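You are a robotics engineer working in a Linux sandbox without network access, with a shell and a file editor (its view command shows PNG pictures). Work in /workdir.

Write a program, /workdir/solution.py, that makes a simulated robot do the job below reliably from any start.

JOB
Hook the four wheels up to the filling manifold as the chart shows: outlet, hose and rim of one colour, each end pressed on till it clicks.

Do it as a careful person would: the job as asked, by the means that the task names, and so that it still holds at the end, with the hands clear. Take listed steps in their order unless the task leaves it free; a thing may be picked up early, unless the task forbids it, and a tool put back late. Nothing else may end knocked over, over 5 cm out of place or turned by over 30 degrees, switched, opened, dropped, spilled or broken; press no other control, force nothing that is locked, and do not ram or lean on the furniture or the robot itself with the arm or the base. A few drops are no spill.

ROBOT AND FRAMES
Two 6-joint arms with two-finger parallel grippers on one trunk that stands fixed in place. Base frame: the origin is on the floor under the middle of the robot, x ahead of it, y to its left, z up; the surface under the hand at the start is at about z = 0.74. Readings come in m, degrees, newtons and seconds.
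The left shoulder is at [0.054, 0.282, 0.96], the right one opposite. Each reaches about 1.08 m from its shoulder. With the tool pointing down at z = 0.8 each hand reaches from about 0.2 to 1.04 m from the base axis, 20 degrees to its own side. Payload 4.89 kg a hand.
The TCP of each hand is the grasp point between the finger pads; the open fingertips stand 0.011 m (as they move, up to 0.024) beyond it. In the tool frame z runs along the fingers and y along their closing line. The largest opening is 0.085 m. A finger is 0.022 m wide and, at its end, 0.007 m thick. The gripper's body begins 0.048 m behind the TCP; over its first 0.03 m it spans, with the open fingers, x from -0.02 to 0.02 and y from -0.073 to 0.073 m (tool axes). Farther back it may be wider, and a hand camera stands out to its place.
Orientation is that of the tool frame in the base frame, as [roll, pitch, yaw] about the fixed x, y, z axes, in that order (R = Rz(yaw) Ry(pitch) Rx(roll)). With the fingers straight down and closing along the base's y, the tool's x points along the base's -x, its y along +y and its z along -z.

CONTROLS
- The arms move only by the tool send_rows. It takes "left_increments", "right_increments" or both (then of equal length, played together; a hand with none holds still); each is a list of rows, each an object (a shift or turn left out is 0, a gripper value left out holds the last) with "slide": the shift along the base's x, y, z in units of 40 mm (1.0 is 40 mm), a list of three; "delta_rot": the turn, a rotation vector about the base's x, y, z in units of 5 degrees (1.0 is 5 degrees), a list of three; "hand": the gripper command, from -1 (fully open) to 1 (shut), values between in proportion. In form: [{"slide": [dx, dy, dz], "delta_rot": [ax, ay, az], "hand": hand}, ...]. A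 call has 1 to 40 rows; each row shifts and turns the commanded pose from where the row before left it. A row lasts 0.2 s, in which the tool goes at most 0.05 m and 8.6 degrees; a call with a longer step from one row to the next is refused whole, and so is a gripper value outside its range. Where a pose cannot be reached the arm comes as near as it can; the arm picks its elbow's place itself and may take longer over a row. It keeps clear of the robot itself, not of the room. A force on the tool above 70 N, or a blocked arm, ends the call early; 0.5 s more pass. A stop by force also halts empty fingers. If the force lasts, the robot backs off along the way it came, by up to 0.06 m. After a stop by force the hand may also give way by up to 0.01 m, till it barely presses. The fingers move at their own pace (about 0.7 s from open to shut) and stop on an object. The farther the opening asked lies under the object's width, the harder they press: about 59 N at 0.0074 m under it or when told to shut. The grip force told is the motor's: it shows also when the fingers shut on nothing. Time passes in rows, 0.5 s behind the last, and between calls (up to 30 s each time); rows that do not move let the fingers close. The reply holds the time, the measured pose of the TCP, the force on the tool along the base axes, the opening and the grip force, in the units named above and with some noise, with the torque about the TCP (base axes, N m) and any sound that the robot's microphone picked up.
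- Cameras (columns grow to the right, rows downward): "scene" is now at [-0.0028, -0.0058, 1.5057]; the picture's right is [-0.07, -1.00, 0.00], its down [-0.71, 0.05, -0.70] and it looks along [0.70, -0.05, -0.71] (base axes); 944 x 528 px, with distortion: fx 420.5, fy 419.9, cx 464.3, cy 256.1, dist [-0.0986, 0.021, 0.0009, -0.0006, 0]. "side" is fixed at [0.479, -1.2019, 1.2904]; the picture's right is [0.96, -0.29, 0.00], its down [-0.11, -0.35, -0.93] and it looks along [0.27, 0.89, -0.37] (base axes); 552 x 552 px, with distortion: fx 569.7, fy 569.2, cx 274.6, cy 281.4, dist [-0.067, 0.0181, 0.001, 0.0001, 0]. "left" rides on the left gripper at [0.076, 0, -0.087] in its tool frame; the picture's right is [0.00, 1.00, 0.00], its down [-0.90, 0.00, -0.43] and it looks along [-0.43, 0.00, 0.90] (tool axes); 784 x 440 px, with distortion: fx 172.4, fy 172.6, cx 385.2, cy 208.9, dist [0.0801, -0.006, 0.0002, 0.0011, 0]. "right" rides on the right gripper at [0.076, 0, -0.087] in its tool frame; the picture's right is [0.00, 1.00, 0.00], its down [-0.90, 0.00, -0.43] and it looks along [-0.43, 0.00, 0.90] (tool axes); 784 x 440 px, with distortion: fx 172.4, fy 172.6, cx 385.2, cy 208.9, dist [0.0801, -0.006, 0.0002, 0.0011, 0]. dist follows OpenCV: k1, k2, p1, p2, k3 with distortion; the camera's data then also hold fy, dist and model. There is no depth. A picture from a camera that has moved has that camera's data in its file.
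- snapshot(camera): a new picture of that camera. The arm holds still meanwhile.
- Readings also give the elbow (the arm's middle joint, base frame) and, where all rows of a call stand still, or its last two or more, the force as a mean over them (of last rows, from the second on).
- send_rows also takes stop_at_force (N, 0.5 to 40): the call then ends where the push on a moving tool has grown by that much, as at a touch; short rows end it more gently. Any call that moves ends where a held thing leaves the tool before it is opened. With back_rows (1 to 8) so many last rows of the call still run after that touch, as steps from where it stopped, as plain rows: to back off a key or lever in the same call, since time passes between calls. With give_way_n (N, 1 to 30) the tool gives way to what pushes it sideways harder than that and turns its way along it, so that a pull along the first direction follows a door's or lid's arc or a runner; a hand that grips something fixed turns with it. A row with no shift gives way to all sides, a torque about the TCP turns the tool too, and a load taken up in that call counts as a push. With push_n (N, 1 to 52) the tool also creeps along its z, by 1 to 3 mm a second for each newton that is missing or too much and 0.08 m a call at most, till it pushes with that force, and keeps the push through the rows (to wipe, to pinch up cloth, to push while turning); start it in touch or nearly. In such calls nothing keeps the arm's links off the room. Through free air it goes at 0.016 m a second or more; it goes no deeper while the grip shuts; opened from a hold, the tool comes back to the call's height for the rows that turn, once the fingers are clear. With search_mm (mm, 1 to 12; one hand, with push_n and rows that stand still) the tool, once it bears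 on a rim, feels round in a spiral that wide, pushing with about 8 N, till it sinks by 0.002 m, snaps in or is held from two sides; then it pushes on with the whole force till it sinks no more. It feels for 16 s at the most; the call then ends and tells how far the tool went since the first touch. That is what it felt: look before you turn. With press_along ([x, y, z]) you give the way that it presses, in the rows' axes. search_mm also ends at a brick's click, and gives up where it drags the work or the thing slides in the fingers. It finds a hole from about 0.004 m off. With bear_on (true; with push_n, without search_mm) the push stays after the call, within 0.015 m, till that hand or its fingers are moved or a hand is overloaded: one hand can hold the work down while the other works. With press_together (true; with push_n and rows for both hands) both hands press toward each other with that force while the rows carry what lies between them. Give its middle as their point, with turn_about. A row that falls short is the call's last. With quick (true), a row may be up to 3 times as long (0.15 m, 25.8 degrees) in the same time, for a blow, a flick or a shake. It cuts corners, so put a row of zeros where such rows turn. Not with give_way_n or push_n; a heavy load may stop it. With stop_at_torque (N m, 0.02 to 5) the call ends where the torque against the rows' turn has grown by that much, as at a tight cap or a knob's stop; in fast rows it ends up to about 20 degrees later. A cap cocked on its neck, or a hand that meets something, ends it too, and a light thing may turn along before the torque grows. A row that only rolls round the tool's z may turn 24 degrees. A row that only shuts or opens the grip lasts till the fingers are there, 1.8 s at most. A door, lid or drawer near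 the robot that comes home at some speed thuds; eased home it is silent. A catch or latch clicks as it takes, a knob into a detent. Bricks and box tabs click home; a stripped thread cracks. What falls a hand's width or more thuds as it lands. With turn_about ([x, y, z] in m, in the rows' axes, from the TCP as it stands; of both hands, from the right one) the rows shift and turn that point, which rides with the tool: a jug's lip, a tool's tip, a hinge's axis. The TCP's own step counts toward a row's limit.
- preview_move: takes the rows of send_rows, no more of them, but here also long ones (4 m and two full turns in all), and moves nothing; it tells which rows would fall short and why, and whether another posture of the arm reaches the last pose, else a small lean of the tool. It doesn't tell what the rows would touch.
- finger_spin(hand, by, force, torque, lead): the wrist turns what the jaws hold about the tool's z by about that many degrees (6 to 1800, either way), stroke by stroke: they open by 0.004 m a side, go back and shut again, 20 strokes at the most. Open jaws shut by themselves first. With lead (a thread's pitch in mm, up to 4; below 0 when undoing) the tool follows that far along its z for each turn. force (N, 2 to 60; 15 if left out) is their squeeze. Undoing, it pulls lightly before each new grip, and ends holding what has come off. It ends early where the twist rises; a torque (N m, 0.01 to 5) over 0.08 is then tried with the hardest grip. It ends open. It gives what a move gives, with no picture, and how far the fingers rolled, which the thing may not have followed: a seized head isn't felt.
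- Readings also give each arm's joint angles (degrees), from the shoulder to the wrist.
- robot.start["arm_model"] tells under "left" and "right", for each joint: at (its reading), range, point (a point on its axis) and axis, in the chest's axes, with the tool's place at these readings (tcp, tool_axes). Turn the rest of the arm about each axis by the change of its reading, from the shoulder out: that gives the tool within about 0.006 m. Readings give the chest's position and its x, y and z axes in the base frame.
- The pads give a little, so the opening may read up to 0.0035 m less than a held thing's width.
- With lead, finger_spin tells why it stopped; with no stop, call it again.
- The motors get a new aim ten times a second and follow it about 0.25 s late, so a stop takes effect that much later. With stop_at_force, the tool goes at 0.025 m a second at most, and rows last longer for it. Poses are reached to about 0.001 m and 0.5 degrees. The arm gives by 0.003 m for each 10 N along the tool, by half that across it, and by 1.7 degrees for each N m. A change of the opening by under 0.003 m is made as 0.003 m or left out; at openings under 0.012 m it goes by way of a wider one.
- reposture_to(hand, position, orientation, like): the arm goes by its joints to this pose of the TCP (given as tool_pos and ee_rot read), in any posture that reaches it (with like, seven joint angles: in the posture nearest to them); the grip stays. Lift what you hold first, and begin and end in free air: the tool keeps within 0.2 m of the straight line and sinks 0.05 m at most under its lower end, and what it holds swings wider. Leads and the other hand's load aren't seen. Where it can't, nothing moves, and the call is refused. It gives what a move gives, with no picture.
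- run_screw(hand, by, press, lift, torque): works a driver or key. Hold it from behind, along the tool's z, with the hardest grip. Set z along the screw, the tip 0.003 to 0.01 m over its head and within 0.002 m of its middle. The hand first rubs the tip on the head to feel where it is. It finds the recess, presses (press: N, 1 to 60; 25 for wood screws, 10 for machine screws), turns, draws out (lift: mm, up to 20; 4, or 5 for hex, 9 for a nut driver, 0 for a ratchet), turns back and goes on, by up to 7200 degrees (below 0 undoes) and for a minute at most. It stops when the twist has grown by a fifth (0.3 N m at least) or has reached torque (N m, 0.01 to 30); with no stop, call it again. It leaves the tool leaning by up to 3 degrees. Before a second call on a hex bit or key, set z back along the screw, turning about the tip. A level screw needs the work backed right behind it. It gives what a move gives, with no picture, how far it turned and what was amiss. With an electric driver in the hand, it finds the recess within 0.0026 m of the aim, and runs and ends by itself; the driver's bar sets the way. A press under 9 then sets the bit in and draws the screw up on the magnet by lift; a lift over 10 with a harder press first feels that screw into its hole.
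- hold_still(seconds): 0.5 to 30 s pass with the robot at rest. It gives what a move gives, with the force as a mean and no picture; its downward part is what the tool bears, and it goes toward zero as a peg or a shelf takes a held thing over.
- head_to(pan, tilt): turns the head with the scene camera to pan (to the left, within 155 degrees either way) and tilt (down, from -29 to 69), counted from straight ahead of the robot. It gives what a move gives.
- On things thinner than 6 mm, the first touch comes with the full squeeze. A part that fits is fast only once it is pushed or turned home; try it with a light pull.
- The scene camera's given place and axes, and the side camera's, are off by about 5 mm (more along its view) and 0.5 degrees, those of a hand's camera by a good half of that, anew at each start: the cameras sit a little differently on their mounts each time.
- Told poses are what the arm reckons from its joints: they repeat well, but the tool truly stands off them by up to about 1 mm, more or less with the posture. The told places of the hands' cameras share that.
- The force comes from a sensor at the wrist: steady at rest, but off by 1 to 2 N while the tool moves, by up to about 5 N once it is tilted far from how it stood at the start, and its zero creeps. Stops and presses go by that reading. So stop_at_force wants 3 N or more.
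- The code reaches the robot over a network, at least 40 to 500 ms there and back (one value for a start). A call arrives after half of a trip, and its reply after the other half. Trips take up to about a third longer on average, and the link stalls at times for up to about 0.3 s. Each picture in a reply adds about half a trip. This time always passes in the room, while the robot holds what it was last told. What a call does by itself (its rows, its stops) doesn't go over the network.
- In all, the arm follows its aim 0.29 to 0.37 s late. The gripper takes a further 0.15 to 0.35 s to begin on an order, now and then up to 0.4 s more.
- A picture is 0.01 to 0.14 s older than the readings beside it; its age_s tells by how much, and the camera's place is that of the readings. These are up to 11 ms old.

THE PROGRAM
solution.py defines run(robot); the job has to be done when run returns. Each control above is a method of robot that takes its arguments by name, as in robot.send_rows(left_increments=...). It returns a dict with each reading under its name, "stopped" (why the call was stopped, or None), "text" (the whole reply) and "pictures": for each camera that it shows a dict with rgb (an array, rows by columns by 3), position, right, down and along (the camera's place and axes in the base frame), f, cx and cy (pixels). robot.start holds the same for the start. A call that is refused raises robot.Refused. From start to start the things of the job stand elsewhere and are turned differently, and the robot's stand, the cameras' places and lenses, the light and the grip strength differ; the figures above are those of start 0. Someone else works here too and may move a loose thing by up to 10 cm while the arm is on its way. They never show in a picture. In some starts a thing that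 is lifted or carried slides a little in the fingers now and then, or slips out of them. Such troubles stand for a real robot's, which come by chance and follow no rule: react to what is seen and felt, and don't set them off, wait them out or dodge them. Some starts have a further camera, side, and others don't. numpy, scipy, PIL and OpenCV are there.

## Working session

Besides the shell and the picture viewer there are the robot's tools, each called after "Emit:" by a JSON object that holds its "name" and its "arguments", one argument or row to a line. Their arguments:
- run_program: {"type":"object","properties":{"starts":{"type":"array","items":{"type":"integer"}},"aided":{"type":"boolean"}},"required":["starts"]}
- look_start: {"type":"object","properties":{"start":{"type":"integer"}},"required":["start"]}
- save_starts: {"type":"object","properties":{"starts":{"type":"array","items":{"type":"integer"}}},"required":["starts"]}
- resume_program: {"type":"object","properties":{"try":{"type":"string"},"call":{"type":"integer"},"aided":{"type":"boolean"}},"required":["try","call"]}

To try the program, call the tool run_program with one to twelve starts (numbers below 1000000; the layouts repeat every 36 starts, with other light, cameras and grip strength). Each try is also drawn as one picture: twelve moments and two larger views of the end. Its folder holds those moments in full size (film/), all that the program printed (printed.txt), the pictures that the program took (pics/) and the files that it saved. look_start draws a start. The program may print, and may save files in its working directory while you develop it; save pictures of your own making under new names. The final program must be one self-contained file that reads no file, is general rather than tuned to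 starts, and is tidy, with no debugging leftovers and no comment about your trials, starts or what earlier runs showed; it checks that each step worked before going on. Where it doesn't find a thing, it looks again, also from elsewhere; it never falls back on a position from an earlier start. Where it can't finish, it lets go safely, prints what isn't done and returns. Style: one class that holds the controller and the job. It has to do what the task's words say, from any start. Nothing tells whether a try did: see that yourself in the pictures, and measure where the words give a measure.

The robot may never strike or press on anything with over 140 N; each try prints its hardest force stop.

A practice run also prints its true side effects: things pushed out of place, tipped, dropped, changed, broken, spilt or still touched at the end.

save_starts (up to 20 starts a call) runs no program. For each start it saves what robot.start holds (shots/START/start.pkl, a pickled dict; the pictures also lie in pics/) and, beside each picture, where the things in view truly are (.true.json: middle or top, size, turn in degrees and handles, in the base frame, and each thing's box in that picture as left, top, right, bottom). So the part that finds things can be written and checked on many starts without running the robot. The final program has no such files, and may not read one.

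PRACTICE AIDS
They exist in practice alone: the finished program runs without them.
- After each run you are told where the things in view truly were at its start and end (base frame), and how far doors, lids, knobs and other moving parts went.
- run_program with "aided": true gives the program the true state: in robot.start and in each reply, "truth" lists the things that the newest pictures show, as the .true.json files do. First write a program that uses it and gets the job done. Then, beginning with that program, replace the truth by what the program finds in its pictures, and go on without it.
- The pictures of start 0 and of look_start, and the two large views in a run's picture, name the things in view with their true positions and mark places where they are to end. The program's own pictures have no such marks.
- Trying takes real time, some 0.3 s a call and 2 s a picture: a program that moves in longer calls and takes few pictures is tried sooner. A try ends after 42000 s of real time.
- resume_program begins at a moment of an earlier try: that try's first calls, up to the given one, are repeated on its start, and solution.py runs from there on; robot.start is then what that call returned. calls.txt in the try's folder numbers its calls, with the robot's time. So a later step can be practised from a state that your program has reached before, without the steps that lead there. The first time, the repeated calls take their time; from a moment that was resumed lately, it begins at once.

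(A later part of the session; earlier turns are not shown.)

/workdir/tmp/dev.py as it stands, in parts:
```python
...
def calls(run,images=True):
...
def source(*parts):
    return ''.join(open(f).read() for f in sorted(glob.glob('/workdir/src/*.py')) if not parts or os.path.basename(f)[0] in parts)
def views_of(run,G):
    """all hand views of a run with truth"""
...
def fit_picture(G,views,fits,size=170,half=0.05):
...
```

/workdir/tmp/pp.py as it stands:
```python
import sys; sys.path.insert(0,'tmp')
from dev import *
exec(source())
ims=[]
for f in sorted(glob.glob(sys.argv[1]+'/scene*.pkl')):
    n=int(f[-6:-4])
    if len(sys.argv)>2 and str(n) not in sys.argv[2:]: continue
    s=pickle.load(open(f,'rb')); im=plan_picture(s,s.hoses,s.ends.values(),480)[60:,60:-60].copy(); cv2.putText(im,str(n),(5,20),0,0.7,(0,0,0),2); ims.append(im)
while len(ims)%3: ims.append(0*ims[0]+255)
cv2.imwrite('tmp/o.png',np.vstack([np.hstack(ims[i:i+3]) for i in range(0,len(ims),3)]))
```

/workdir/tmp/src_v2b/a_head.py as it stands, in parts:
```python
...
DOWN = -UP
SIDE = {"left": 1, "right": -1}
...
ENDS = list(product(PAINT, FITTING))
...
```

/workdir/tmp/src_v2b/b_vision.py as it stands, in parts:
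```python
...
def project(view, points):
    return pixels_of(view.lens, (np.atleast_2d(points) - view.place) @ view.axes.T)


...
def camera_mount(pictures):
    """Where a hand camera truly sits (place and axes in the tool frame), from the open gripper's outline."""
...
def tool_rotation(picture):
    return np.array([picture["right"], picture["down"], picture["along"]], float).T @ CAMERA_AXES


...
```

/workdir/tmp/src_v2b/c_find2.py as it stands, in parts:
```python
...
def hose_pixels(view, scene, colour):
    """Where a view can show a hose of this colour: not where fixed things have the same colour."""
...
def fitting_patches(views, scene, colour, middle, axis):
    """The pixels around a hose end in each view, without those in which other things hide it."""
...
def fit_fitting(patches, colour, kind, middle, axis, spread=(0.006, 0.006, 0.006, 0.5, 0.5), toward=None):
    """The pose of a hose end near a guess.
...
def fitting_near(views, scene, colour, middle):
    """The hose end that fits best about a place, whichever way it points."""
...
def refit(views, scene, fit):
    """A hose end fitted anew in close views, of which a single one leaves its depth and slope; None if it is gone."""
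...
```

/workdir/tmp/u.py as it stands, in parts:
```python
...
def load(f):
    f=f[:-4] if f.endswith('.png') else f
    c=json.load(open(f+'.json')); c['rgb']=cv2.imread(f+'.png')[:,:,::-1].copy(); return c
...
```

```bash
cd /workdir; sed -n '/^STEP 10/,/^SURVEY/p' runs/018_start31/log.txt | cut -c1-180;  python tmp/pp.py runs/018_start31 9 10 11
```

```text
STEP 10 right red chuck cost 4.1 | grasp c2.7 slant 45 open 0.036 az 20 at [ 0.74 -0.2   0.76] | seat az 0 c0.0 | hang False land [0.8  0.03]
 > put_on
 > look_closely
   #392 r t1020 27  [0.8375, -0.251, 1.1002] F [0.6, -0.1, -0.6] w 0.0852  
   #393 r t1023 10  [0.8769, -0.2435, 0.9416] F [0.9, 0.2, 0.4] w 0.0852  
   #394 snap right
   #395 r t1027 15  [0.6026, -0.2417, 0.9402] F [8.8, 1.8, -5.3] w 0.0852  
   #396 snap right
CLOSE [ 0.7382 -0.1956  0.7533] [-0.94 -0.27 -0.22] m0.21 [ 0.7373 -0.1959  0.7531] ([0.738, -0.197, 0.752], 79)
    plan 0.4s red chuck right red chuck cost 4.6 | grasp c3.3 slant 55 open 0.036 az 19 at [ 0.74 -0.2   0.75] | seat az -10 c0.0 | hang False land [0.8  0.03]
 > take
   #397 r t1029 27  [0.6098, -0.2358, 0.991] F [7.4, 3.5, -6.2] w 0.0489 stopped in row 4 (right hand): the force on the tool passed  ['stops so far: 1, the hardest at 105 N']
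   #398 r t1034 22  [0.7315, -0.2134, 0.825] F [-3.0, 0.0, 1.7] w 0.0552  ['stops so far: 1, the hardest at 105 N']
   #399 r t1036 3 {'stop_at_force': 6} [0.7343, -0.2115, 0.8153] F [-1.6, -1.4, 1.8] w 0.0552 stopped in row 2 (right hand): the force on the tool changed ['stops so far: 1, the ha
   #400 r t1037 2  [0.733, -0.2121, 0.8237] F [-0.2, -0.1, 0.5] w 0.0552  ['stops so far: 1, the hardest at 105 N']
TAKE None 0.0552
FAILED
 > withdraw
   #401 r t1044 9 {'stop_at_force': 5} [0.7325, -0.2119, 0.9666] F [-0.2, -0.1, 0.7] w 0.0552 stopped in row 5 (right hand): the force on the tool changed ['stops so far: 1, the ha
   #402 r t1048 4 {'stop_at_force': 5} [0.6639, -0.2115, 0.9366] F [0.6, -0.1, 0.2] w 0.0552  ['stops so far: 1, the hardest at 105 N']
   #403 r t1052 6 {'stop_at_force': 5} [0.6633, -0.2119, 0.9939] F [0.3, 0.4, -0.9] w 0.0552 stopped in row 3 (right hand): the force on the tool changed ['stops so far: 1, the har
   #404 r t1056 4 {'stop_at_force': 5} [0.6636, -0.2819, 0.9644] F [1.0, 1.4, -0.7] w 0.0552  ['stops so far: 1, the hardest at 105 N']
   #405 r t1058 5 {'stop_at_force': 5} [0.6646, -0.2808, 0.9826] F [2.5, 2.1, -2.6] w 0.0552 stopped in row 1 (right hand): the force on the tool changed ['stops so far: 1, the har
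   #406 r t1062 4 {'stop_at_force': 5} [0.6632, -0.212, 0.9529] F [-0.1, -0.2, 0.2] w 0.0552  ['stops so far: 1, the hardest at 105 N']
   #407 r t1064 10  [0.6799, -0.2204, 1.0996] F [1.5, 1.3, -0.7] w 0.0552  ['stops so far: 1, the hardest at 105 N']
 > survey
   #408 l t1069 18  [0.6603, 0.1618, 1.1012] F [-0.1, 0.8, -0.1] w 0.0852  ['stops so far: 1, the hardest at 105 N']
   #408 r t1069 18  [0.661, -0.1627, 1.1] F [1.9, 1.3, -0.7] w 0.0852  ['stops so far: 1, the hardest at 105 N']
   #409 snap left
   #410 snap right
   #411 l t1072 7  [0.7988, 0.2433, 1.0992] F [0.2, 0.3, -0.2] w 0.0852  ['stops so far: 1, the hardest at 105 N']
   #411 r t1072 7  [0.7999, -0.2428, 1.1] F [0.0, 0.3, -0.3] w 0.0852  ['stops so far: 1, the hardest at 105 N']
   #412 snap left
   #413 snap right
   #414 l t1075 9  [0.703, 0.4753, 1.1] F [0.7, -0.1, 0.2] w 0.0852  ['stops so far: 1, the hardest at 105 N']
   #414 r t1075 9  [0.7023, -0.4753, 1.1002] F [1.2, 1.1, -0.1] w 0.0852  ['stops so far: 1, the hardest at 105 N']
   #415 snap left
   #416 snap right
   #417 l t1080 9  [0.5197, 0.6597, 1.1] F [0.2, 0.3, -0.4] w 0.0852  ['stops so far: 1, the hardest at 105 N']
   #417 r t1080 9  [0.5198, -0.6597, 1.1001] F [1.2, 0.8, -0.1] w 0.0852  ['stops so far: 1, the hardest at 105 N']
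SURVEY True on bc bp gc gp rp yc yp {('yellow', 'plug'): 0, ('yellow', 'chuck'): 0, ('blue', 'chuck'): 0, ('blue', 'hose'): 1, ('blue', 'plug'): 0, ('green', 'chuck'): 0, ('green',
```

View /workdir/tmp/o.png

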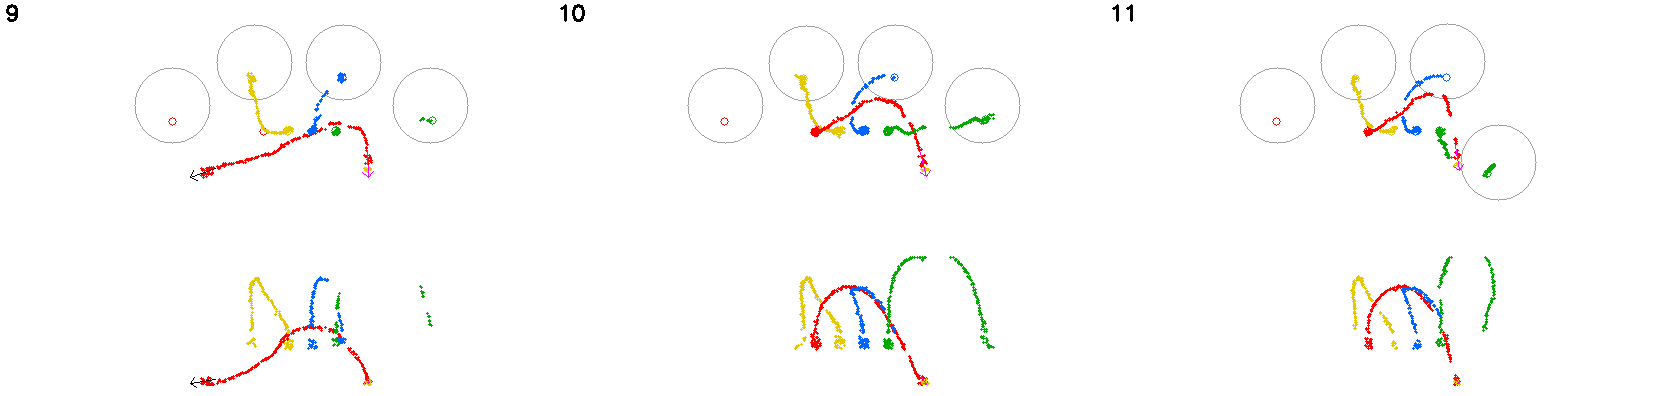

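```bash
cd /workdir; cat > tmp/cl.py <<'EOF'
import sys,re,numpy as np
num=lambda s:[float(x) for x in re.findall(r'-?\d+\.?\d*(?:e-?\d+)?',s)]
for run in sys.argv[1:]:
    ends={}
    for l in open(run+'/log.txt'):
        if l.startswith('    end'):
            w=l.split(); ends[w[1],w[2]]=num(l)
        elif l.startswith('STEP'):
            w=l.split(); cur=(w[3],w[4]) if len(w)>4 else None; n=w[1]
        elif l.startswith('CLOSE'):
            e=ends[cur]; c=num(l)
            if len(e)<14: print(run[-8:],n,cur,'no truth'); continue
            tl=lambda z:np.degrees(np.arccos(min(1,abs(z))))
            s='%s %2s %-18s true tilt %2d | survey m%.2f dtilt %5.1f dpos %s'%(run[-8:],n,' '.join(cur),e[13],e[6],tl(e[5])-min(e[13],180-e[13]),np.round(1000*(np.array(e[7:10])-e[10:13])).astype(int))
            if len(c)>=14: s+=' | close m%.2f dtilt %5.1f dpos %s'%(c[6],tl(c[5])-min(c[13],180-c[13]),np.round(1000*(np.array(c[7:10])-c[10:13])).astype(int))
            else: s+=' | NONE %s'%c
            print(s)
EOF
python tmp/cl.py runs/018_start* | sort -k7,7n -t' ' | awk '{print}' | sort -k7,7n
```

```text
_start17  6 yellow chuck       true tilt  5 | survey m0.21 dtilt   3.1 dpos [0 0 3] | NONE [0.742, -0.143, 0.762, 5.0]
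_start17  7 yellow chuck       true tilt  5 | survey m0.21 dtilt   3.1 dpos [0 1 4] | NONE [0.742, -0.143, 0.762, 5.0]
8_start3  3 blue chuck         true tilt 30 | survey m0.26 dtilt   0.7 dpos [1 1 1] | NONE [0.778, -0.138, 0.762, 30.0]
8_start3  4 blue chuck         true tilt 30 | survey m0.24 dtilt   1.8 dpos [1 1 1] | NONE [0.778, -0.138, 0.762, 30.0]
_start17 13 blue plug          true tilt 33 | survey m0.27 dtilt  23.6 dpos [-1  1  0] | NONE [0.745, 0.105, 0.751, 75.0]
8_start0  6 yellow chuck       true tilt 34 | survey m0.30 dtilt  13.9 dpos [ 0  0 -2] | close m0.21 dtilt   0.9 dpos [2 0 1]
8_start5  2 yellow chuck       true tilt 34 | survey m0.15 dtilt   1.9 dpos [1 2 1] | close m0.25 dtilt   0.9 dpos [1 0 0]
8_start3  8 yellow chuck       true tilt 35 | survey m0.15 dtilt   0.9 dpos [2 1 2] | close m0.27 dtilt  -0.1 dpos [0 0 0]
_start15  2 blue chuck         true tilt 39 | survey m0.33 dtilt   0.6 dpos [1 0 1] | close m0.30 dtilt   0.6 dpos [0 0 1]
8_start0 10 green plug         true tilt 41 | survey m0.16 dtilt  -0.5 dpos [1 1 1] | close m0.16 dtilt  -0.5 dpos [1 1 0]
_start31  2 yellow chuck       true tilt 46 | survey m0.15 dtilt   0.4 dpos [ 4 -2  1] | close m0.27 dtilt   1.9 dpos [2 0 1]
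8_start0  4 blue plug          true tilt 54 | survey m0.12 dtilt   1.2 dpos [0 0 1] | close m0.08 dtilt   0.5 dpos [1 0 2]
_start17 10 yellow chuck       true tilt 56 | survey m0.12 dtilt  -0.1 dpos [0 1 1] | close m0.21 dtilt  -0.1 dpos [1 1 1]
8_start6  4 blue plug          true tilt 61 | survey m0.08 dtilt  -0.3 dpos [ 1 -1  0] | close m0.10 dtilt  -0.3 dpos [ 1 -1  0]
8_start5  4 blue chuck         true tilt 65 | survey m0.22 dtilt   0.2 dpos [1 1 4] | close m0.22 dtilt   2.0 dpos [0 0 3]
8_start3  6 blue chuck         true tilt 67 | survey m0.22 dtilt   0.0 dpos [1 0 1] | close m0.17 dtilt   1.3 dpos [0 0 1]
8_start6  7 yellow chuck       true tilt 70 | survey m0.08 dtilt  -2.3 dpos [ 3 -1  2] | close m0.18 dtilt  -1.1 dpos [ 0 -1  2]
_start31  5 blue plug          true tilt 72 | survey m0.15 dtilt  -1.9 dpos [0 0 1] | close m0.08 dtilt  -1.3 dpos [0 0 1]
8_start0  9 green plug         true tilt 75 | survey m0.16 dtilt  -1.3 dpos [0 0 1] | close m0.13 dtilt  -0.7 dpos [0 0 1]
_start12  3 yellow chuck       true tilt 79 | survey m0.12 dtilt  -1.1 dpos [1 0 1] | close m0.12 dtilt  -1.1 dpos [1 0 1]
_start15  4 yellow chuck       true tilt 79 | survey m0.10 dtilt  -0.5 dpos [1 0 1] | close m0.10 dtilt  -0.5 dpos [1 0 1]
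_start31 10 red chuck          true tilt 79 | survey m0.22 dtilt  -7.7 dpos [0 0 3] | close m0.21 dtilt  -1.7 dpos [-1  1  1]
_start31  9 red plug           true tilt 84 | survey m0.19 dtilt  -1.5 dpos [ 2 -1  0] | close m0.10 dtilt  -0.3 dpos [0 0 0]
_start12  6 blue chuck         true tilt 85 | survey m0.30 dtilt  -0.7 dpos [ 0 -1  1] | close m0.20 dtilt  -1.9 dpos [0 0 1]
_start12  5 blue plug          true tilt 86 | survey m0.20 dtilt  -3.5 dpos [ 1 -1  0] | close m0.14 dtilt   4.0 dpos [ 1  0 -1]
_start17  4 yellow chuck       true tilt 87 | survey m0.14 dtilt   3.0 dpos [ 0  1 -1] | close m0.19 dtilt   3.0 dpos [ 1  1 -1]
8_start0  1 yellow plug        true tilt 90 | survey m0.21 dtilt   0.0 dpos [0 1 0] | close m0.08 dtilt   0.0 dpos [0 1 0]
8_start0  2 blue plug          true tilt 90 | survey m0.23 dtilt   0.0 dpos [0 0 0] | close m0.13 dtilt   0.0 dpos [-1  0  0]
8_start0  3 blue chuck         true tilt 90 | survey m0.28 dtilt   0.0 dpos [1 0 0] | close m0.11 dtilt   0.0 dpos [0 0 0]
8_start0  5 yellow plug        true tilt 90 | survey m0.22 dtilt   0.0 dpos [-1  0  0] | close m0.10 dtilt   0.0 dpos [0 1 0]
8_start0  7 green chuck        true tilt 90 | survey m0.29 dtilt   0.0 dpos [0 0 0] | close m0.09 dtilt   0.0 dpos [-1  0  0]
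8_start0 11 red chuck          true tilt 90 | survey m0.31 dtilt   0.0 dpos [1 0 0] | close m0.10 dtilt   0.0 dpos [2 0 0]
8_start0 12 red plug           true tilt 90 | survey m0.19 dtilt   0.0 dpos [0 0 0] | close m0.07 dtilt   0.0 dpos [1 0 0]
8_start3  2 blue plug          true tilt 90 | survey m0.18 dtilt   0.0 dpos [1 0 0] | close m0.12 dtilt   0.0 dpos [0 0 0]
8_start3  7 yellow plug        true tilt 90 | survey m0.22 dtilt   0.0 dpos [-1 -2  0] | close m0.09 dtilt   0.0 dpos [ 0 -1  0]
8_start3  9 green chuck        true tilt 90 | survey m0.30 dtilt   0.0 dpos [1 1 0] | close m0.17 dtilt   0.0 dpos [1 0 0]
8_start3 10 green plug         true tilt 90 | survey m0.23 dtilt   0.0 dpos [0 0 0] | close m0.07 dtilt   0.0 dpos [0 0 0]
8_start3 11 red chuck          true tilt 90 | survey m0.25 dtilt   0.0 dpos [1 0 0] | close m0.10 dtilt   0.0 dpos [-1 -1  0]
8_start3 12 red plug           true tilt 90 | survey m0.19 dtilt   0.0 dpos [0 0 0] | close m0.15 dtilt   0.0 dpos [-1 -1  0]
8_start5  1 yellow plug        true tilt 90 | survey m0.20 dtilt   0.0 dpos [0 1 0] | close m0.09 dtilt   0.0 dpos [0 1 0]
8_start5  3 blue plug          true tilt 90 | survey m0.19 dtilt   0.0 dpos [0 1 0] | close m0.10 dtilt   0.0 dpos [-1  0  0]
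8_start5  5 green chuck        true tilt 90 | survey m0.28 dtilt   0.0 dpos [1 2 0] | close m0.10 dtilt   0.0 dpos [0 0 0]
8_start5  6 green plug         true tilt 90 | survey m0.16 dtilt   0.0 dpos [1 2 0] | close m0.08 dtilt   0.0 dpos [0 1 0]
8_start5  7 red plug           true tilt 90 | survey m0.11 dtilt   0.0 dpos [2 0 0] | close m0.08 dtilt   0.0 dpos [0 1 0]
8_start5  8 red chuck          true tilt 90 | survey m0.27 dtilt   0.0 dpos [1 1 0] | close m0.18 dtilt   0.0 dpos [0 1 0]
8_start6  2 blue plug          true tilt 90 | survey m0.20 dtilt   0.0 dpos [ 1 -2  0] | close m0.10 dtilt   0.0 dpos [0 1 0]
8_start6  3 blue chuck         true tilt 90 | survey m0.25 dtilt   0.0 dpos [2 0 0] | close m0.15 dtilt   0.0 dpos [-1  0  0]
8_start6  5 yellow plug        true tilt 90 | survey m0.15 dtilt   0.0 dpos [ 1 -1  0] | close m0.09 dtilt   0.0 dpos [ 1 -1  0]
8_start6  6 yellow plug        true tilt 90 | survey m0.12 dtilt   0.0 dpos [ 1 -1  0] | close m0.09 dtilt   0.0 dpos [ 1 -1  0]
8_start6  8 red plug           true tilt 90 | survey m0.16 dtilt  -5.2 dpos [ 2 -1  1] | close m0.11 dtilt   0.0 dpos [ 1 -1  0]
8_start6  9 red chuck          true tilt 90 | survey m0.27 dtilt   0.0 dpos [ 2 -1  0] | close m0.27 dtilt   0.0 dpos [ 2 -1  0]
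8_start6 10 green chuck        true tilt 90 | survey m0.24 dtilt   0.0 dpos [ 2 -1  0] | close m0.12 dtilt   0.0 dpos [-1 -1  0]
8_start6 11 green plug         true tilt 90 | survey m0.24 dtilt   0.0 dpos [ 2 -2  0] | close m0.17 dtilt   0.0 dpos [ 1 -2  0]
_start12  2 yellow plug        true tilt 90 | survey m0.22 dtilt   0.0 dpos [ 1 -1  0] | close m0.13 dtilt   0.0 dpos [0 1 0]
_start12  7 green chuck        true tilt 90 | survey m0.26 dtilt   0.0 dpos [0 0 0] | close m0.24 dtilt   0.0 dpos [ 0 -1  0]
_start12  8 green plug         true tilt 90 | survey m0.00 dtilt -28.0 dpos [ 105 -395   71] | NONE [0.707, 0.102, 0.749, 90.0]
_start12  9 green plug         true tilt 90 | survey m0.17 dtilt   0.0 dpos [0 0 0] | close m0.09 dtilt   0.0 dpos [0 0 0]
_start12 11 red plug           true tilt 90 | survey m0.40 dtilt   0.0 dpos [ 0 -1  0] | NONE [0.712, -0.141, 0.749, 90.0]
_start12 12 red plug           true tilt 90 | survey m0.23 dtilt   0.0 dpos [ 0 -1  0] | NONE [0.712, -0.141, 0.749, 90.0]
_start12 14 red plug           true tilt 90 | survey m0.18 dtilt   0.0 dpos [ 0 -1  0] | NONE [0.712, -0.141, 0.749, 90.0]
_start15  1 blue plug          true tilt 90 | survey m0.27 dtilt   0.0 dpos [-4  0  0] | close m0.27 dtilt   0.0 dpos [-4  0  0]
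_start15  3 yellow plug        true tilt 90 | survey m0.22 dtilt   0.0 dpos [2 0 0] | close m0.11 dtilt   0.0 dpos [0 2 0]
_start15  5 green chuck        true tilt 90 | survey m0.26 dtilt   0.0 dpos [-1  1  0] | close m0.16 dtilt   0.0 dpos [-1  0  0]
_start15  6 green plug         true tilt 90 | survey m0.23 dtilt   0.0 dpos [1 0 0] | close m0.20 dtilt   0.0 dpos [3 1 0]
_start15  7 red chuck          true tilt 90 | survey m0.32 dtilt   0.0 dpos [ 1 -1  0] | close m0.14 dtilt   0.0 dpos [ 1 -1  0]
_start15  8 red plug           true tilt 90 | survey m0.23 dtilt   0.0 dpos [1 1 0] | close m0.10 dtilt   0.0 dpos [ 1 -1  0]
_start17  1 blue plug          true tilt 90 | survey m0.14 dtilt   0.0 dpos [0 0 0] | NONE [0.719, 0.068, 0.749, 90.0]
_start17  2 yellow plug        true tilt 90 | survey m0.16 dtilt   0.0 dpos [ 0 -1  0] | close m0.09 dtilt   0.0 dpos [0 1 0]
_start17 12 blue chuck         true tilt 90 | survey m0.26 dtilt   0.0 dpos [0 0 0] | close m0.16 dtilt   0.0 dpos [ 0 -1  0]
_start31  1 yellow plug        true tilt 90 | survey m0.15 dtilt   0.0 dpos [ 2 -1  0] | close m0.15 dtilt   0.0 dpos [ 2 -1  0]
_start31  3 blue chuck         true tilt 90 | survey m0.31 dtilt   0.0 dpos [1 0 0] | close m0.12 dtilt   0.0 dpos [0 0 0]
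_start31  6 green chuck        true tilt 90 | survey m0.32 dtilt   0.0 dpos [0 0 0] | close m0.18 dtilt   0.0 dpos [0 0 0]
_start31  8 green plug         true tilt 90 | survey m0.20 dtilt   0.0 dpos [2 0 0] | close m0.17 dtilt   0.0 dpos [2 1 0]
_start31 12 red chuck          true tilt 90 | survey m0.26 dtilt   0.0 dpos [2 0 0] | close m0.19 dtilt   0.0 dpos [0 1 0]
```

```bash
cd /workdir; sed -n '/^STEP 3/,/^FAILED/p' runs/018_start3/log.txt | cut -c1-160; sed -n '/^STEP 4/,/^FAILED/p' runs/018_start3/log.txt | cut -c1-160; sed -n '/^STEP 6/,/^FAILED/p' runs/018_start17/log.txt | cut -c1-160;  sed -n '/^STEP 7/,/^FAILED/p' runs/018_start17/log.txt | cut -c1-160; cat tmp/sv.py
```

```text
STEP 3 right blue chuck cost 1.1 | grasp c0.0 slant 45 open 0.036 az 60 at [ 0.78 -0.14  0.76] | seat az 70 c0.0 | hang False land [0.85 0.08]
 > put_on
 > look_closely
   #77 r t221 32  [0.8016, -0.2321, 1.0194] F [0.1, -0.5, -0.1] w 0.0851  
   #78 r t224 11  [0.8021, -0.2315, 0.8211] F [-0.1, -0.4, 0.3] w 0.0851  
   #79 snap right
   #80 r t227 8  [0.6868, -0.1659, 0.8199] F [0.6, -1.2, -0.4] w 0.0851  
   #81 snap right
CLOSE None None ([0.778, -0.138, 0.762], 30)
FAILED
STEP 4 right blue chuck cost 1.6 | grasp c0.0 slant 45 open 0.036 az 60 at [ 0.78 -0.14  0.76] | seat az 60 c0.0 | hang False land [0.85 0.08]
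 > put_on
 > look_closely
   #94 r t267 32  [0.8023, -0.2319, 1.0202] F [0.2, -0.9, 0.0] w 0.0851  
   #95 r t270 11  [0.8016, -0.2322, 0.8207] F [0.1, -0.9, 0.4] w 0.0851  
   #96 snap right
   #97 r t272 8  [0.6866, -0.1659, 0.8196] F [0.8, -0.3, 0.4] w 0.0851  
   #98 snap right
CLOSE None None ([0.778, -0.138, 0.762], 30)
FAILED
STEP 6 left yellow chuck cost 1.7 | grasp c0.6 slant 45 open 0.036 az 24 at [ 0.74 -0.14  0.77] | seat az -90 c0.0 | hang False land [0.8  0.08]
 > put_on
 > look_closely
   #137 l t414 25  [0.8244, -0.0915, 1.0192] F [0.3, 0.6, -0.5] w 0.0851  ['stops so far: 1, the hardest at 83 N']
   #138 l t416 10  [0.8403, -0.1044, 0.8526] F [0.1, 0.8, -0.3] w 0.0851  ['stops so far: 1, the hardest at 83 N']
   #139 snap left
   #140 l t419 10  [0.7571, -0.2464, 0.8523] F [0.4, 0.8, 0.4] w 0.0851  ['stops so far: 1, the hardest at 83 N']
   #141 snap left
CLOSE None None ([0.742, -0.143, 0.762], 5)
FAILED
STEP 7 left yellow chuck cost 1.2 | grasp c0.4 slant 45 open 0.036 az 24 at [ 0.74 -0.14  0.77] | seat az -90 c0.0 | hang False land [0.8  0.08]
 > put_on
 > look_closely
   #154 l t455 25  [0.8242, -0.0922, 1.0189] F [0.5, 0.7, 0.0] w 0.0851  ['stops so far: 1, the hardest at 83 N']
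   #155 l t457 10  [0.8399, -0.1034, 0.8535] F [0.1, 0.7, 0.0] w 0.0851  ['stops so far: 1, the hardest at 83 N']
   #156 snap left
   #157 l t460 10  [0.7569, -0.2471, 0.8537] F [0.2, 0.8, -0.1] w 0.0851  ['stops so far: 1, the hardest at 83 N']
   #158 snap left
CLOSE None None ([0.742, -0.143, 0.762], 5)
FAILED
import sys,re; sys.path.insert(0,'tmp')
from dev import *
def surveys(run,G):
    """(number, views, scene, truth) for each survey of a run"""
    V={v.call:v for v in views_of(run,G)}; L=open(run+'/log.txt').read().split('\n'); n=0; ids=None
    for l in L:
        if l.startswith(' > survey'): ids=[]
        m=re.match(r'   #(\d+) snap (left|right)',l)
        if m and ids is not None: ids.append(int(m.group(1)))
        if l.startswith('SURVEY'):
            n+=1; views=[V[i] for i in ids]; T={}
            for v in views: T.update(v.truth)
            yield n,views,pickle.load(open(run+'/scene%02d.pkl'%n,'rb')),T
            ids=None
```

```bash
cd /workdir; cat > tmp/cv.py <<'EOF'
import sys; sys.path.insert(0,'tmp')
from dev import *
exec(source()); G=globals()
rows=[]
for run,n,end,ids in (('runs/018_start3',3,('blue','chuck'),(79,81)),('runs/018_start17',6,('yellow','chuck'),(139,141))):
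    V={v.call:v for v in views_of(run,G)}; s=pickle.load(open(run+'/scene%02d.pkl'%n,'rb')); f=s.ends[end]; vs=[V[i] for i in ids]
    P=fitting_patches(vs,s,f.colour,f.middle,f.axis); print(len(P),[p.weight.mean() for p in P])
    g=fit_fitting(P,f.colour,f.kind,f.middle,f.axis); print(g, refit(vs,s,f), fitting_near(vs,s,f.colour,f.middle))
    rows.append(fit_picture(G,vs,[f,g],size=300))
    del V
cv2.imwrite('tmp/o.png',np.hstack(rows))
EOF
python tmp/cv.py
```

```text
2 [np.float32(1.0), np.float32(1.0)]
namespace(colour='blue', kind='chuck', middle=array([ 0.7782, -0.1366,  0.7649]), axis=array([-0.2802, -0.447 , -0.8495]), misfit=np.float64(0.3418343707315071)) namespace(colour='blue', kind='chuck', middle=array([ 0.7781, -0.1366,  0.7649]), axis=array([-0.2805, -0.447 , -0.8494]), misfit=np.float64(0.3484357935178113)) namespace(colour='blue', kind='plug', middle=array([ 0.7782, -0.1362,  0.7721]), axis=array([-0.2855, -0.4425, -0.8501]), misfit=np.float64(0.34111724540834193))
2 [np.float32(1.0), np.float32(1.0)]
namespace(colour='yellow', kind='chuck', middle=array([ 0.7417, -0.1424,  0.7671]), axis=array([-0.0431, -0.0797, -0.9959]), misfit=np.float64(0.5674504101816535)) None None
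```

View /workdir/tmp/o.png

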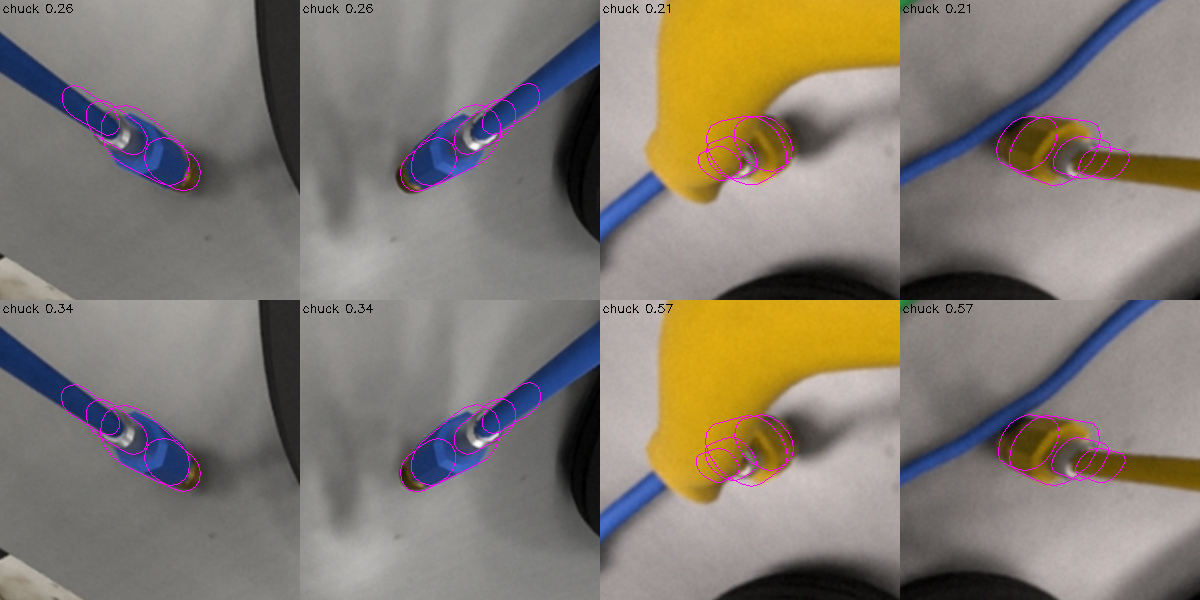

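```bash
cd /workdir; cat > tmp/mk.py <<'EOF'
# cache of surveys: pictures + mounts, for offline work
import sys,re; sys.path.insert(0,'tmp')
from dev import *
exec(source()); G=globals()
os.makedirs('tmp/sv',exist_ok=True)
for run in sys.argv[1:]:
    C=calls(run,images=False); L=open(run+'/log.txt').read().split('\n'); n=0; ids=None; M={}
    def pic(i):
        (h,p),=C[i][2]['pictures'].items(); return h,p
    for l in L:
        if l.startswith(' > survey'): ids=[]
        m=re.match(r'   #(\d+) snap (left|right)',l)
        if m and ids is not None: ids.append(int(m.group(1)))
        if l.startswith('SURVEY'):
            n+=1
            if not M:
                for h in SIDE:
                    P=[dict(p,rgb=cv2.imread(p['file'])[:,:,::-1].copy()) for hh,p in map(pic,ids[:6]) if hh==h]
                    p0=C[0][2]['pictures'][h]
                    M[h]=(camera_mount(P),(p0['position']-np.array(C[0][2][h+'_tool_pos']))@tool_rotation(p0))
            T={}
            for i in ids: T.update({t['name']:t for t in C[i][2].get('truth',[])})
            pickle.dump(([pic(i) for i in ids],M,pickle.load(open(run+'/scene%02d.pkl'%n,'rb')),T),open('tmp/sv/%s_%02d.pkl'%(os.path.basename(run),n),'wb')); ids=None
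EOF
python tmp/mk.py runs/018_start* runs/012_start*; ls tmp/sv | wc -l
cat >> tmp/dev.py <<'EOF'
def load_survey(f,G,count=None):
    P,M,s,T=pickle.load(open(f if '/' in f else 'tmp/sv/%s.pkl'%f,'rb')); V=[]
    for h,p in P[:count]:
        rgb=cv2.imread(p['file'])[:,:,::-1].copy(); v=G['make_view'](dict(p,rgb=rgb),*M[h],0.085); v.rgb=rgb; v.hand=h; V.append(v)
    return V,s,T
def tname(c,k): return c+(' hose plug' if k=='plug' else ' valve chuck')
EOF
cat > tmp/b1.py <<'EOF'
import sys; sys.path.insert(0,'tmp')
from dev import *
exec(source()); G=globals()
for f in sorted(glob.glob('tmp/sv/*.pkl')):
    P,M,s,T=pickle.load(open(f,'rb'))
    for c,k in ENDS:
        t=T.get(tname(c,k)); e=s.ends.get((c,k)); on=(c,k) in s.on
        if not t: 
            print(f[7:-4],c,k,'no truth',on,bool(e)); continue
        ton=(c,k) in s.sockets and np.linalg.norm(np.array(t['centre'])[:2]-s.sockets[c,k][:2])<0.02 and 0.815<t['centre'][2]<0.84 and min(t['tilt'],180-t['tilt'])<15
        if ton!=on: print(f[7:-4],len(P),c,k,'ON' if on else 'NOT ON','wrong',t['centre'],t['tilt'])
        elif not on and not e: print(f[7:-4],len(P),c,k,'missed',t['centre'],t['tilt'])
        elif e:
            d=e.middle+e.axis*(0.0065 if k=='plug' else 0.001)-t['centre']; dt=np.degrees(np.arccos(abs(e.axis[2])))-min(t['tilt'],180-t['tilt'])
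            if np.linalg.norm(d)>0.0045 or abs(dt)>4: print(f[7:-4],len(P),c,k,'off',(1000*d).round(),'%.0f'%dt,t['centre'],t['tilt'],'m%.2f'%e.misfit)
EOF
python tmp/b1.py
```

```text
156
012_start0_03 6 red plug off [-0.  1.  6.] -19 [0.655, 0.405, 0.749] 90 m0.28
012_start0_06 12 green chuck missed [0.713, -0.325, 0.749] 90
012_start0_06 12 blue chuck missed [0.658, -0.408, 0.751] 82
012_start0_07 12 green chuck missed [0.713, -0.325, 0.749] 90
012_start0_07 12 blue chuck missed [0.647, 0.183, 0.762] 21
012_start0_08 12 green chuck missed [0.713, -0.325, 0.749] 90
012_start0_08 12 blue chuck missed [0.648, 0.172, 0.762] 7
012_start0_09 12 green chuck missed [0.713, -0.325, 0.749] 90
012_start0_09 12 blue chuck missed [0.648, 0.171, 0.762] 5
012_start0_10 12 green chuck missed [0.713, -0.325, 0.749] 90
012_start0_10 12 blue chuck missed [0.648, 0.17, 0.762] 5
012_start0_11 12 green chuck missed [0.713, -0.325, 0.749] 90
012_start0_11 12 blue chuck missed [0.648, 0.169, 0.762] 6
012_start0_12 12 green chuck missed [0.713, -0.325, 0.749] 90
012_start0_12 12 blue chuck missed [0.648, 0.17, 0.762] 5
012_start0_13 12 green chuck off [-0.  1.  6.] -18 [0.713, -0.325, 0.749] 90 m0.20
012_start0_13 12 blue chuck missed [0.648, 0.169, 0.762] 7
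012_start0_14 12 green chuck missed [0.713, -0.325, 0.749] 90
012_start0_14 12 blue chuck missed [0.648, 0.169, 0.762] 7
012_start17_02 12 blue plug NOT ON wrong [0.8, 0.024, 0.827] 3
012_start17_02 12 blue chuck missed [0.738, -0.194, 0.762] 25
012_start17_03 12 yellow chuck missed [0.704, -0.153, 0.761] 39
012_start17_03 12 blue plug NOT ON wrong [0.8, 0.024, 0.827] 3
012_start17_03 12 blue chuck missed [0.738, -0.194, 0.762] 25
012_start17_04 12 yellow chuck off [-0. -1. -3.] 11 [0.725, 0.269, 0.752] 79 m0.10
012_start17_04 12 blue plug NOT ON wrong [0.8, 0.024, 0.827] 3
012_start17_04 12 blue chuck missed [0.738, -0.194, 0.762] 25
012_start17_05 12 yellow chuck off [1. 7. 3.] -33 [0.725, 0.269, 0.752] 79 m0.23
012_start17_05 12 blue plug NOT ON wrong [0.8, 0.024, 0.827] 3
012_start17_05 12 blue chuck missed [0.738, -0.194, 0.762] 25
012_start17_06 12 yellow chuck off [1. 7. 4.] -34 [0.709, 0.228, 0.75] 85 m0.26
012_start17_06 12 blue plug NOT ON wrong [0.8, 0.024, 0.827] 3
012_start17_06 12 blue chuck off [ 62. 217.  74.] -20 [0.738, -0.194, 0.762] 25 m0.40
012_start17_07 12 blue plug NOT ON wrong [0.8, 0.024, 0.827] 3
012_start17_07 12 blue chuck missed [0.738, -0.194, 0.762] 25
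012_start17_08 12 blue plug NOT ON wrong [0.8, 0.024, 0.827] 3
012_start17_08 12 blue chuck missed [0.738, -0.194, 0.762] 25
012_start17_09 6 blue plug NOT ON wrong [0.799, 0.027, 0.828] 6
012_start17_10 12 blue plug NOT ON wrong [0.798, 0.027, 0.828] 8
012_start17_10 12 blue chuck off [ 2. -0.  4.] -11 [0.796, -0.15, 0.75] 85 m0.27
012_start17_11 6 blue plug NOT ON wrong [0.799, 0.028, 0.828] 7
012_start17_12 6 blue plug NOT ON wrong [0.799, 0.028, 0.829] 7
012_start17_13 6 blue plug NOT ON wrong [0.799, 0.028, 0.829] 7
012_start17_14 12 blue plug NOT ON wrong [0.799, 0.028, 0.829] 7
012_start1_04 6 yellow chuck off [-2. -4. -6.] 3 [0.746, -0.305, 0.761] 37 m0.30
012_start2_02 6 yellow chuck off [ 0.  0. -1.] 6 [0.762, 0.003, 0.75] 84 m0.15
012_start2_08 6 green plug off [  6. -13.   7.] -23 [0.663, 0.045, 0.749] 90 m0.34
012_start2_09 6 red plug off [ 1. -1. -1.] 6 [0.724, 0.02, 0.75] 84 m0.16
018_start0_04 6 red plug off [-0.  1.  3.] -10 [0.655, 0.405, 0.749] 90 m0.24
018_start0_06 6 red plug off [-0.  1.  3.] -9 [0.655, 0.405, 0.749] 90 m0.23
018_start0_06 6 yellow chuck off [-0. -0. -2.] 14 [0.675, -0.183, 0.762] 34 m0.30
018_start0_10 6 red plug off [-0.  1.  3.] -9 [0.655, 0.405, 0.749] 90 m0.25
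018_start0_13 12 blue plug NOT ON wrong [0.8, -0.025, 0.822] 0
018_start0_13 12 blue chuck NOT ON wrong [0.906, -0.1, 0.831] 4
018_start12_08 12 red plug off [-0. -0.  4.] -7 [0.802, -0.127, 0.752] 72 m0.21
018_start12_08 12 green plug off [ 105. -395.   71.] -28 [0.707, 0.102, 0.749] 90 m0.00
018_start12_10 12 red plug off [0. 0. 5.] -10 [0.802, -0.127, 0.752] 72 m0.17
018_start12_11 12 red chuck missed [0.67, -0.108, 0.763] 17
018_start12_12 12 red chuck missed [0.669, -0.108, 0.763] 19
018_start12_13 12 red chuck missed [0.668, -0.107, 0.762] 22
018_start12_14 12 red chuck missed [0.669, -0.105, 0.763] 23
018_start12_15 12 red chuck missed [0.667, -0.104, 0.762] 28
018_start15_01 6 green chuck off [-0. -1.  1.] -5 [0.808, -0.433, 0.749] 90 m0.36
018_start17_03 6 yellow chuck off [-1. -4. -5.] 2 [0.669, -0.138, 0.761] 36 m0.31
018_start17_08 12 yellow chuck missed [0.742, -0.143, 0.762] 5
018_start17_09 6 red chuck off [-1.  0. 11.] -40 [0.64, -0.065, 0.749] 90 m0.39
018_start17_09 6 yellow chuck off [-3. -5. -3.] -5 [0.67, -0.144, 0.758] 53 m0.31
018_start17_13 6 blue plug off [-1.  1. -0.] 24 [0.759, 0.12, 0.766] 33 m0.27
018_start17_14 12 red chuck missed [0.64, -0.065, 0.749] 90
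018_start17_14 12 yellow plug NOT ON wrong [0.8, 0.075, 0.823] 1
018_start17_14 12 yellow chuck NOT ON wrong [0.882, 0.119, 0.831] 7
018_start17_14 12 green chuck missed [0.674, -0.213, 0.749] 90
018_start17_16 6 green chuck off [-1.  1. 10.] -36 [0.674, -0.213, 0.749] 90 m0.42
018_start31_07 12 green plug missed [0.71, 0.06, 0.751] 75
018_start31_08 12 red plug off [ 2.  0. -1.] 6 [0.713, 0.152, 0.75] 84 m0.18
018_start31_08 12 red chuck off [-0. -1.  2.] -5 [0.738, -0.19, 0.752] 79 m0.20
018_start31_10 12 red chuck off [ 0. -0.  3.] -8 [0.738, -0.197, 0.752] 79 m0.22
018_start31_11 6 red chuck off [ 3. -2.  3.] -8 [0.749, -0.158, 0.75] 87 m0.24
018_start3_03 6 green plug off [-0.  1. -3.] 5 [0.785, 0.403, 0.752] 85 m0.29
018_start3_06 6 green plug off [ 1. -2.  4.] -17 [0.785, 0.403, 0.752] 85 m0.32
018_start3_07 6 green plug off [-0.  1. -3.] 5 [0.785, 0.403, 0.752] 85 m0.30
018_start3_08 6 green plug off [ 0. -0. -1.] 6 [0.783, 0.394, 0.75] 84 m0.22
018_start3_09 6 green plug off [ 0. -0. -1.] 6 [0.783, 0.394, 0.75] 84 m0.22
018_start5_08 12 blue plug NOT ON wrong [0.85, 0.075, 0.822] 1
018_start6_01 12 red chuck missed [1.031, 0.054, 0.762] 35
018_start6_08 6 red plug off [ 2. -1.  1.] -5 [0.704, 0.106, 0.749] 90 m0.16
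```

```bash
cd /workdir; cat > tmp/b2.py <<'EOF'
import sys; sys.path.insert(0,'tmp')
from dev import *
exec(source()); G=globals()
rows=[]
for a in sys.argv[1:]:
    f,c,k=a.split(':'); V,s,T=load_survey(f,G,6); t=T[tname(c,k)]
    e=s.ends.get((c,k)) or Record(colour=c,kind=k,middle=np.array(t['centre']),axis=DOWN,misfit=9)
    V.sort(key=lambda v:np.linalg.norm(v.place-e.middle))
    im=fit_picture(G,V,[e],size=170,half=0.045); cv2.putText(im,a[4:],(2,165),0,0.4,(0,0,0),1); rows.append(im)
    print(a,e.axis,[len(fitting_patches([v],s,c,e.middle,e.axis)) for v in V],[(v.place-e.middle).round(2) for v in V])
cv2.imwrite('tmp/o.png',np.vstack(rows))
EOF
python tmp/b2.py 018_start0_04:red:plug 018_start17_09:red:chuck 018_start17_13:blue:plug 018_start0_06:yellow:chuck 018_start3_06:green:plug 018_start31_10:red:chuck 012_start17_05:yellow:chuck
```

```text
018_start0_04:red:plug [0.0086 0.9853 0.1705] [1, 1, 1, 1, 0, 0] [array([-0.03,  0.05,  0.35]), array([-0.12, -0.19,  0.33]), array([ 0.07, -0.16,  0.36]), array([-0.12, -0.61,  0.32]), array([ 0.07, -0.65,  0.36]), array([-0.02, -0.85,  0.35])]
018_start17_09:red:chuck [ 0.015  -0.7688 -0.6393] [1, 1, 1, 1, 1, 1] [array([-0.07, -0.12,  0.32]), array([ 0.09, -0.18,  0.35]), array([-0.06,  0.25,  0.32]), array([0.1 , 0.31, 0.35]), array([-0.03, -0.4 ,  0.34]), array([-0.02,  0.53,  0.34])]
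018_start17_13:blue:plug [-0.3083  0.7791 -0.5458] [1, 1, 1, 1, 1, 1] [array([-0.02,  0.13,  0.34]), array([-0.18,  0.09,  0.31]), array([-0.19, -0.32,  0.31]), array([-0.14,  0.35,  0.33]), array([-0.02, -0.37,  0.35]), array([-0.14, -0.58,  0.33])]
018_start0_06:yellow:chuck [-0.3649 -0.6484 -0.6681] [1, 1, 1, 1, 1, 0] [array([-0.13, -0.03,  0.31]), array([ 0.09, -0.04,  0.35]), array([-0.02, -0.28,  0.33]), array([-0.13,  0.39,  0.32]), array([0.08, 0.4 , 0.35]), array([-0.02,  0.64,  0.34])]
018_start3_06:green:plug [ 0.9216 -0.0726  0.3814] [1, 1, 1, 1, 1, 0] [array([-0.07, -0.14,  0.36]), array([-0.16,  0.09,  0.35]), array([-0.21, -0.2 ,  0.33]), array([-0.21, -0.61,  0.33]), array([-0.07, -0.67,  0.36]), array([-0.16, -0.89,  0.35])]
018_start31_10:red:chuck [-0.9107 -0.2566 -0.3237] [1, 1, 1, 1, 1, 1] [array([-0.15,  0.01,  0.4 ]), array([-0.01, -0.05,  0.43]), array([-0.08, -0.27,  0.42]), array([-0.16,  0.39,  0.4 ]), array([-0.01,  0.44,  0.44]), array([-0.08,  0.67,  0.42])]
012_start17_05:yellow:chuck [-0.2623 -0.674   0.6906] [1, 1, 1, 1, 1, 0] [array([-0.  , -0.03,  0.36]), array([-0.14, -0.1 ,  0.32]), array([-0.07,  0.22,  0.34]), array([-0.15, -0.46,  0.33]), array([-0.01, -0.53,  0.36]), array([-0.08, -0.77,  0.35])]
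```

View /workdir/tmp/o.png

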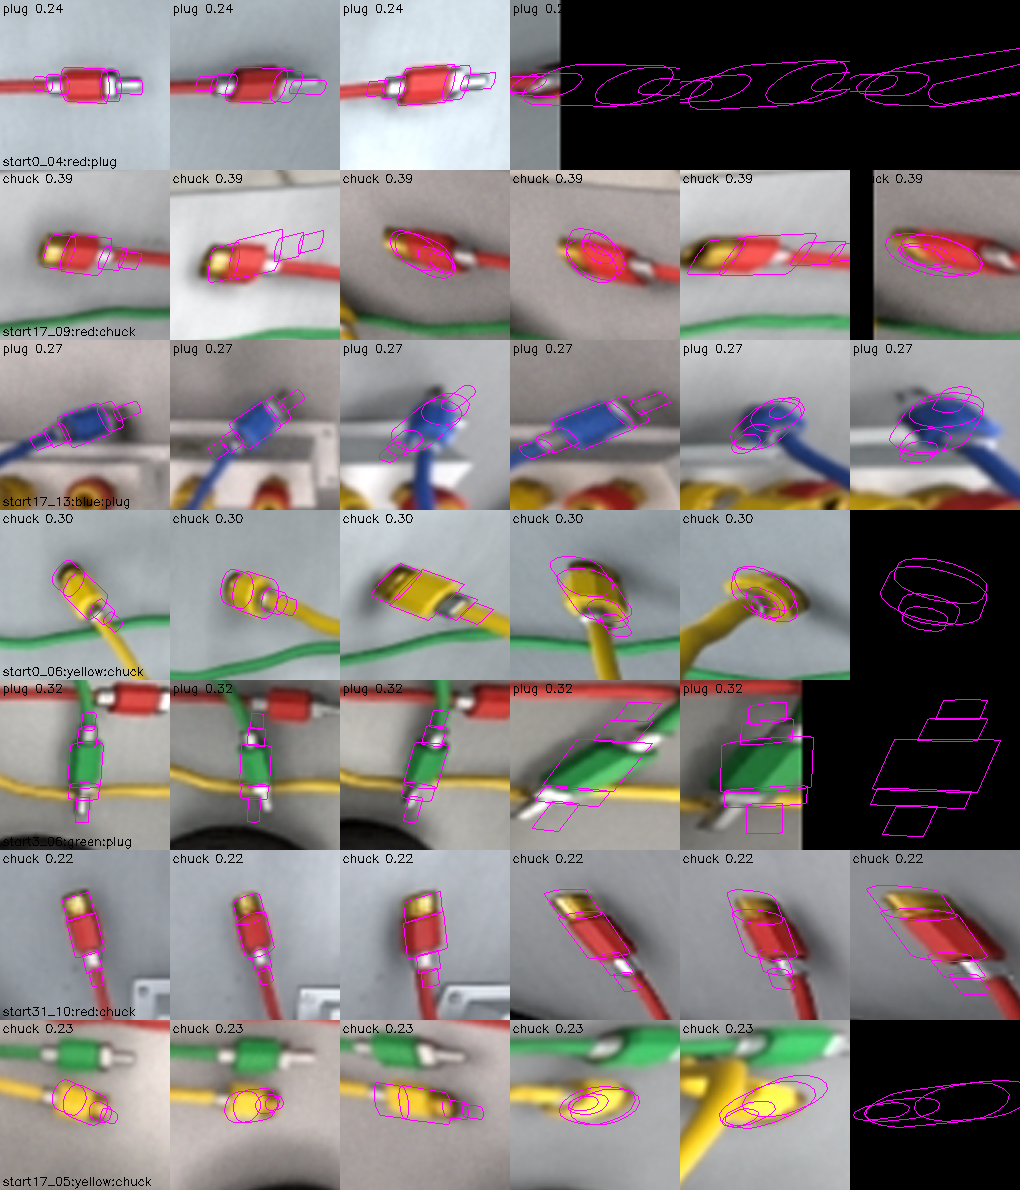

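```bash
cd /workdir; python tmp/pp.py runs/018_start0 12 13 14; cp tmp/o.png tmp/o1.png; python - <<'EOF'
import sys; sys.path.insert(0,'tmp')
from dev import *
exec(source()); G=globals()
V,s,T=load_survey('018_start0_13',G)
ims=[]
for v in V[:6]:
    uv=project(v,np.array([0.85,-0.05,0.85]))[0].astype(int); x0=int(np.clip(uv[0]-140,0,784-280)); y0=int(np.clip(uv[1]-140,0,440-280))
    a=v.rgb[y0:y0+280,x0:x0+280,::-1]; b=cv2.cvtColor((255*(v.paint['blue']*(0.4+0.6*hose_pixels(v,s,'blue'))))[y0:y0+280,x0:x0+280].astype(np.uint8),cv2.COLOR_GRAY2BGR); ims.append(np.vstack([a,b]))
top=cv2.imread('tmp/o1.png'); im=np.hstack(ims); top=cv2.resize(top,(im.shape[1],int(top.shape[0]*im.shape[1]/top.shape[1])))
cv2.imwrite('tmp/o.png',np.vstack([top,im]))
EOF
```

```text
(no output)
```

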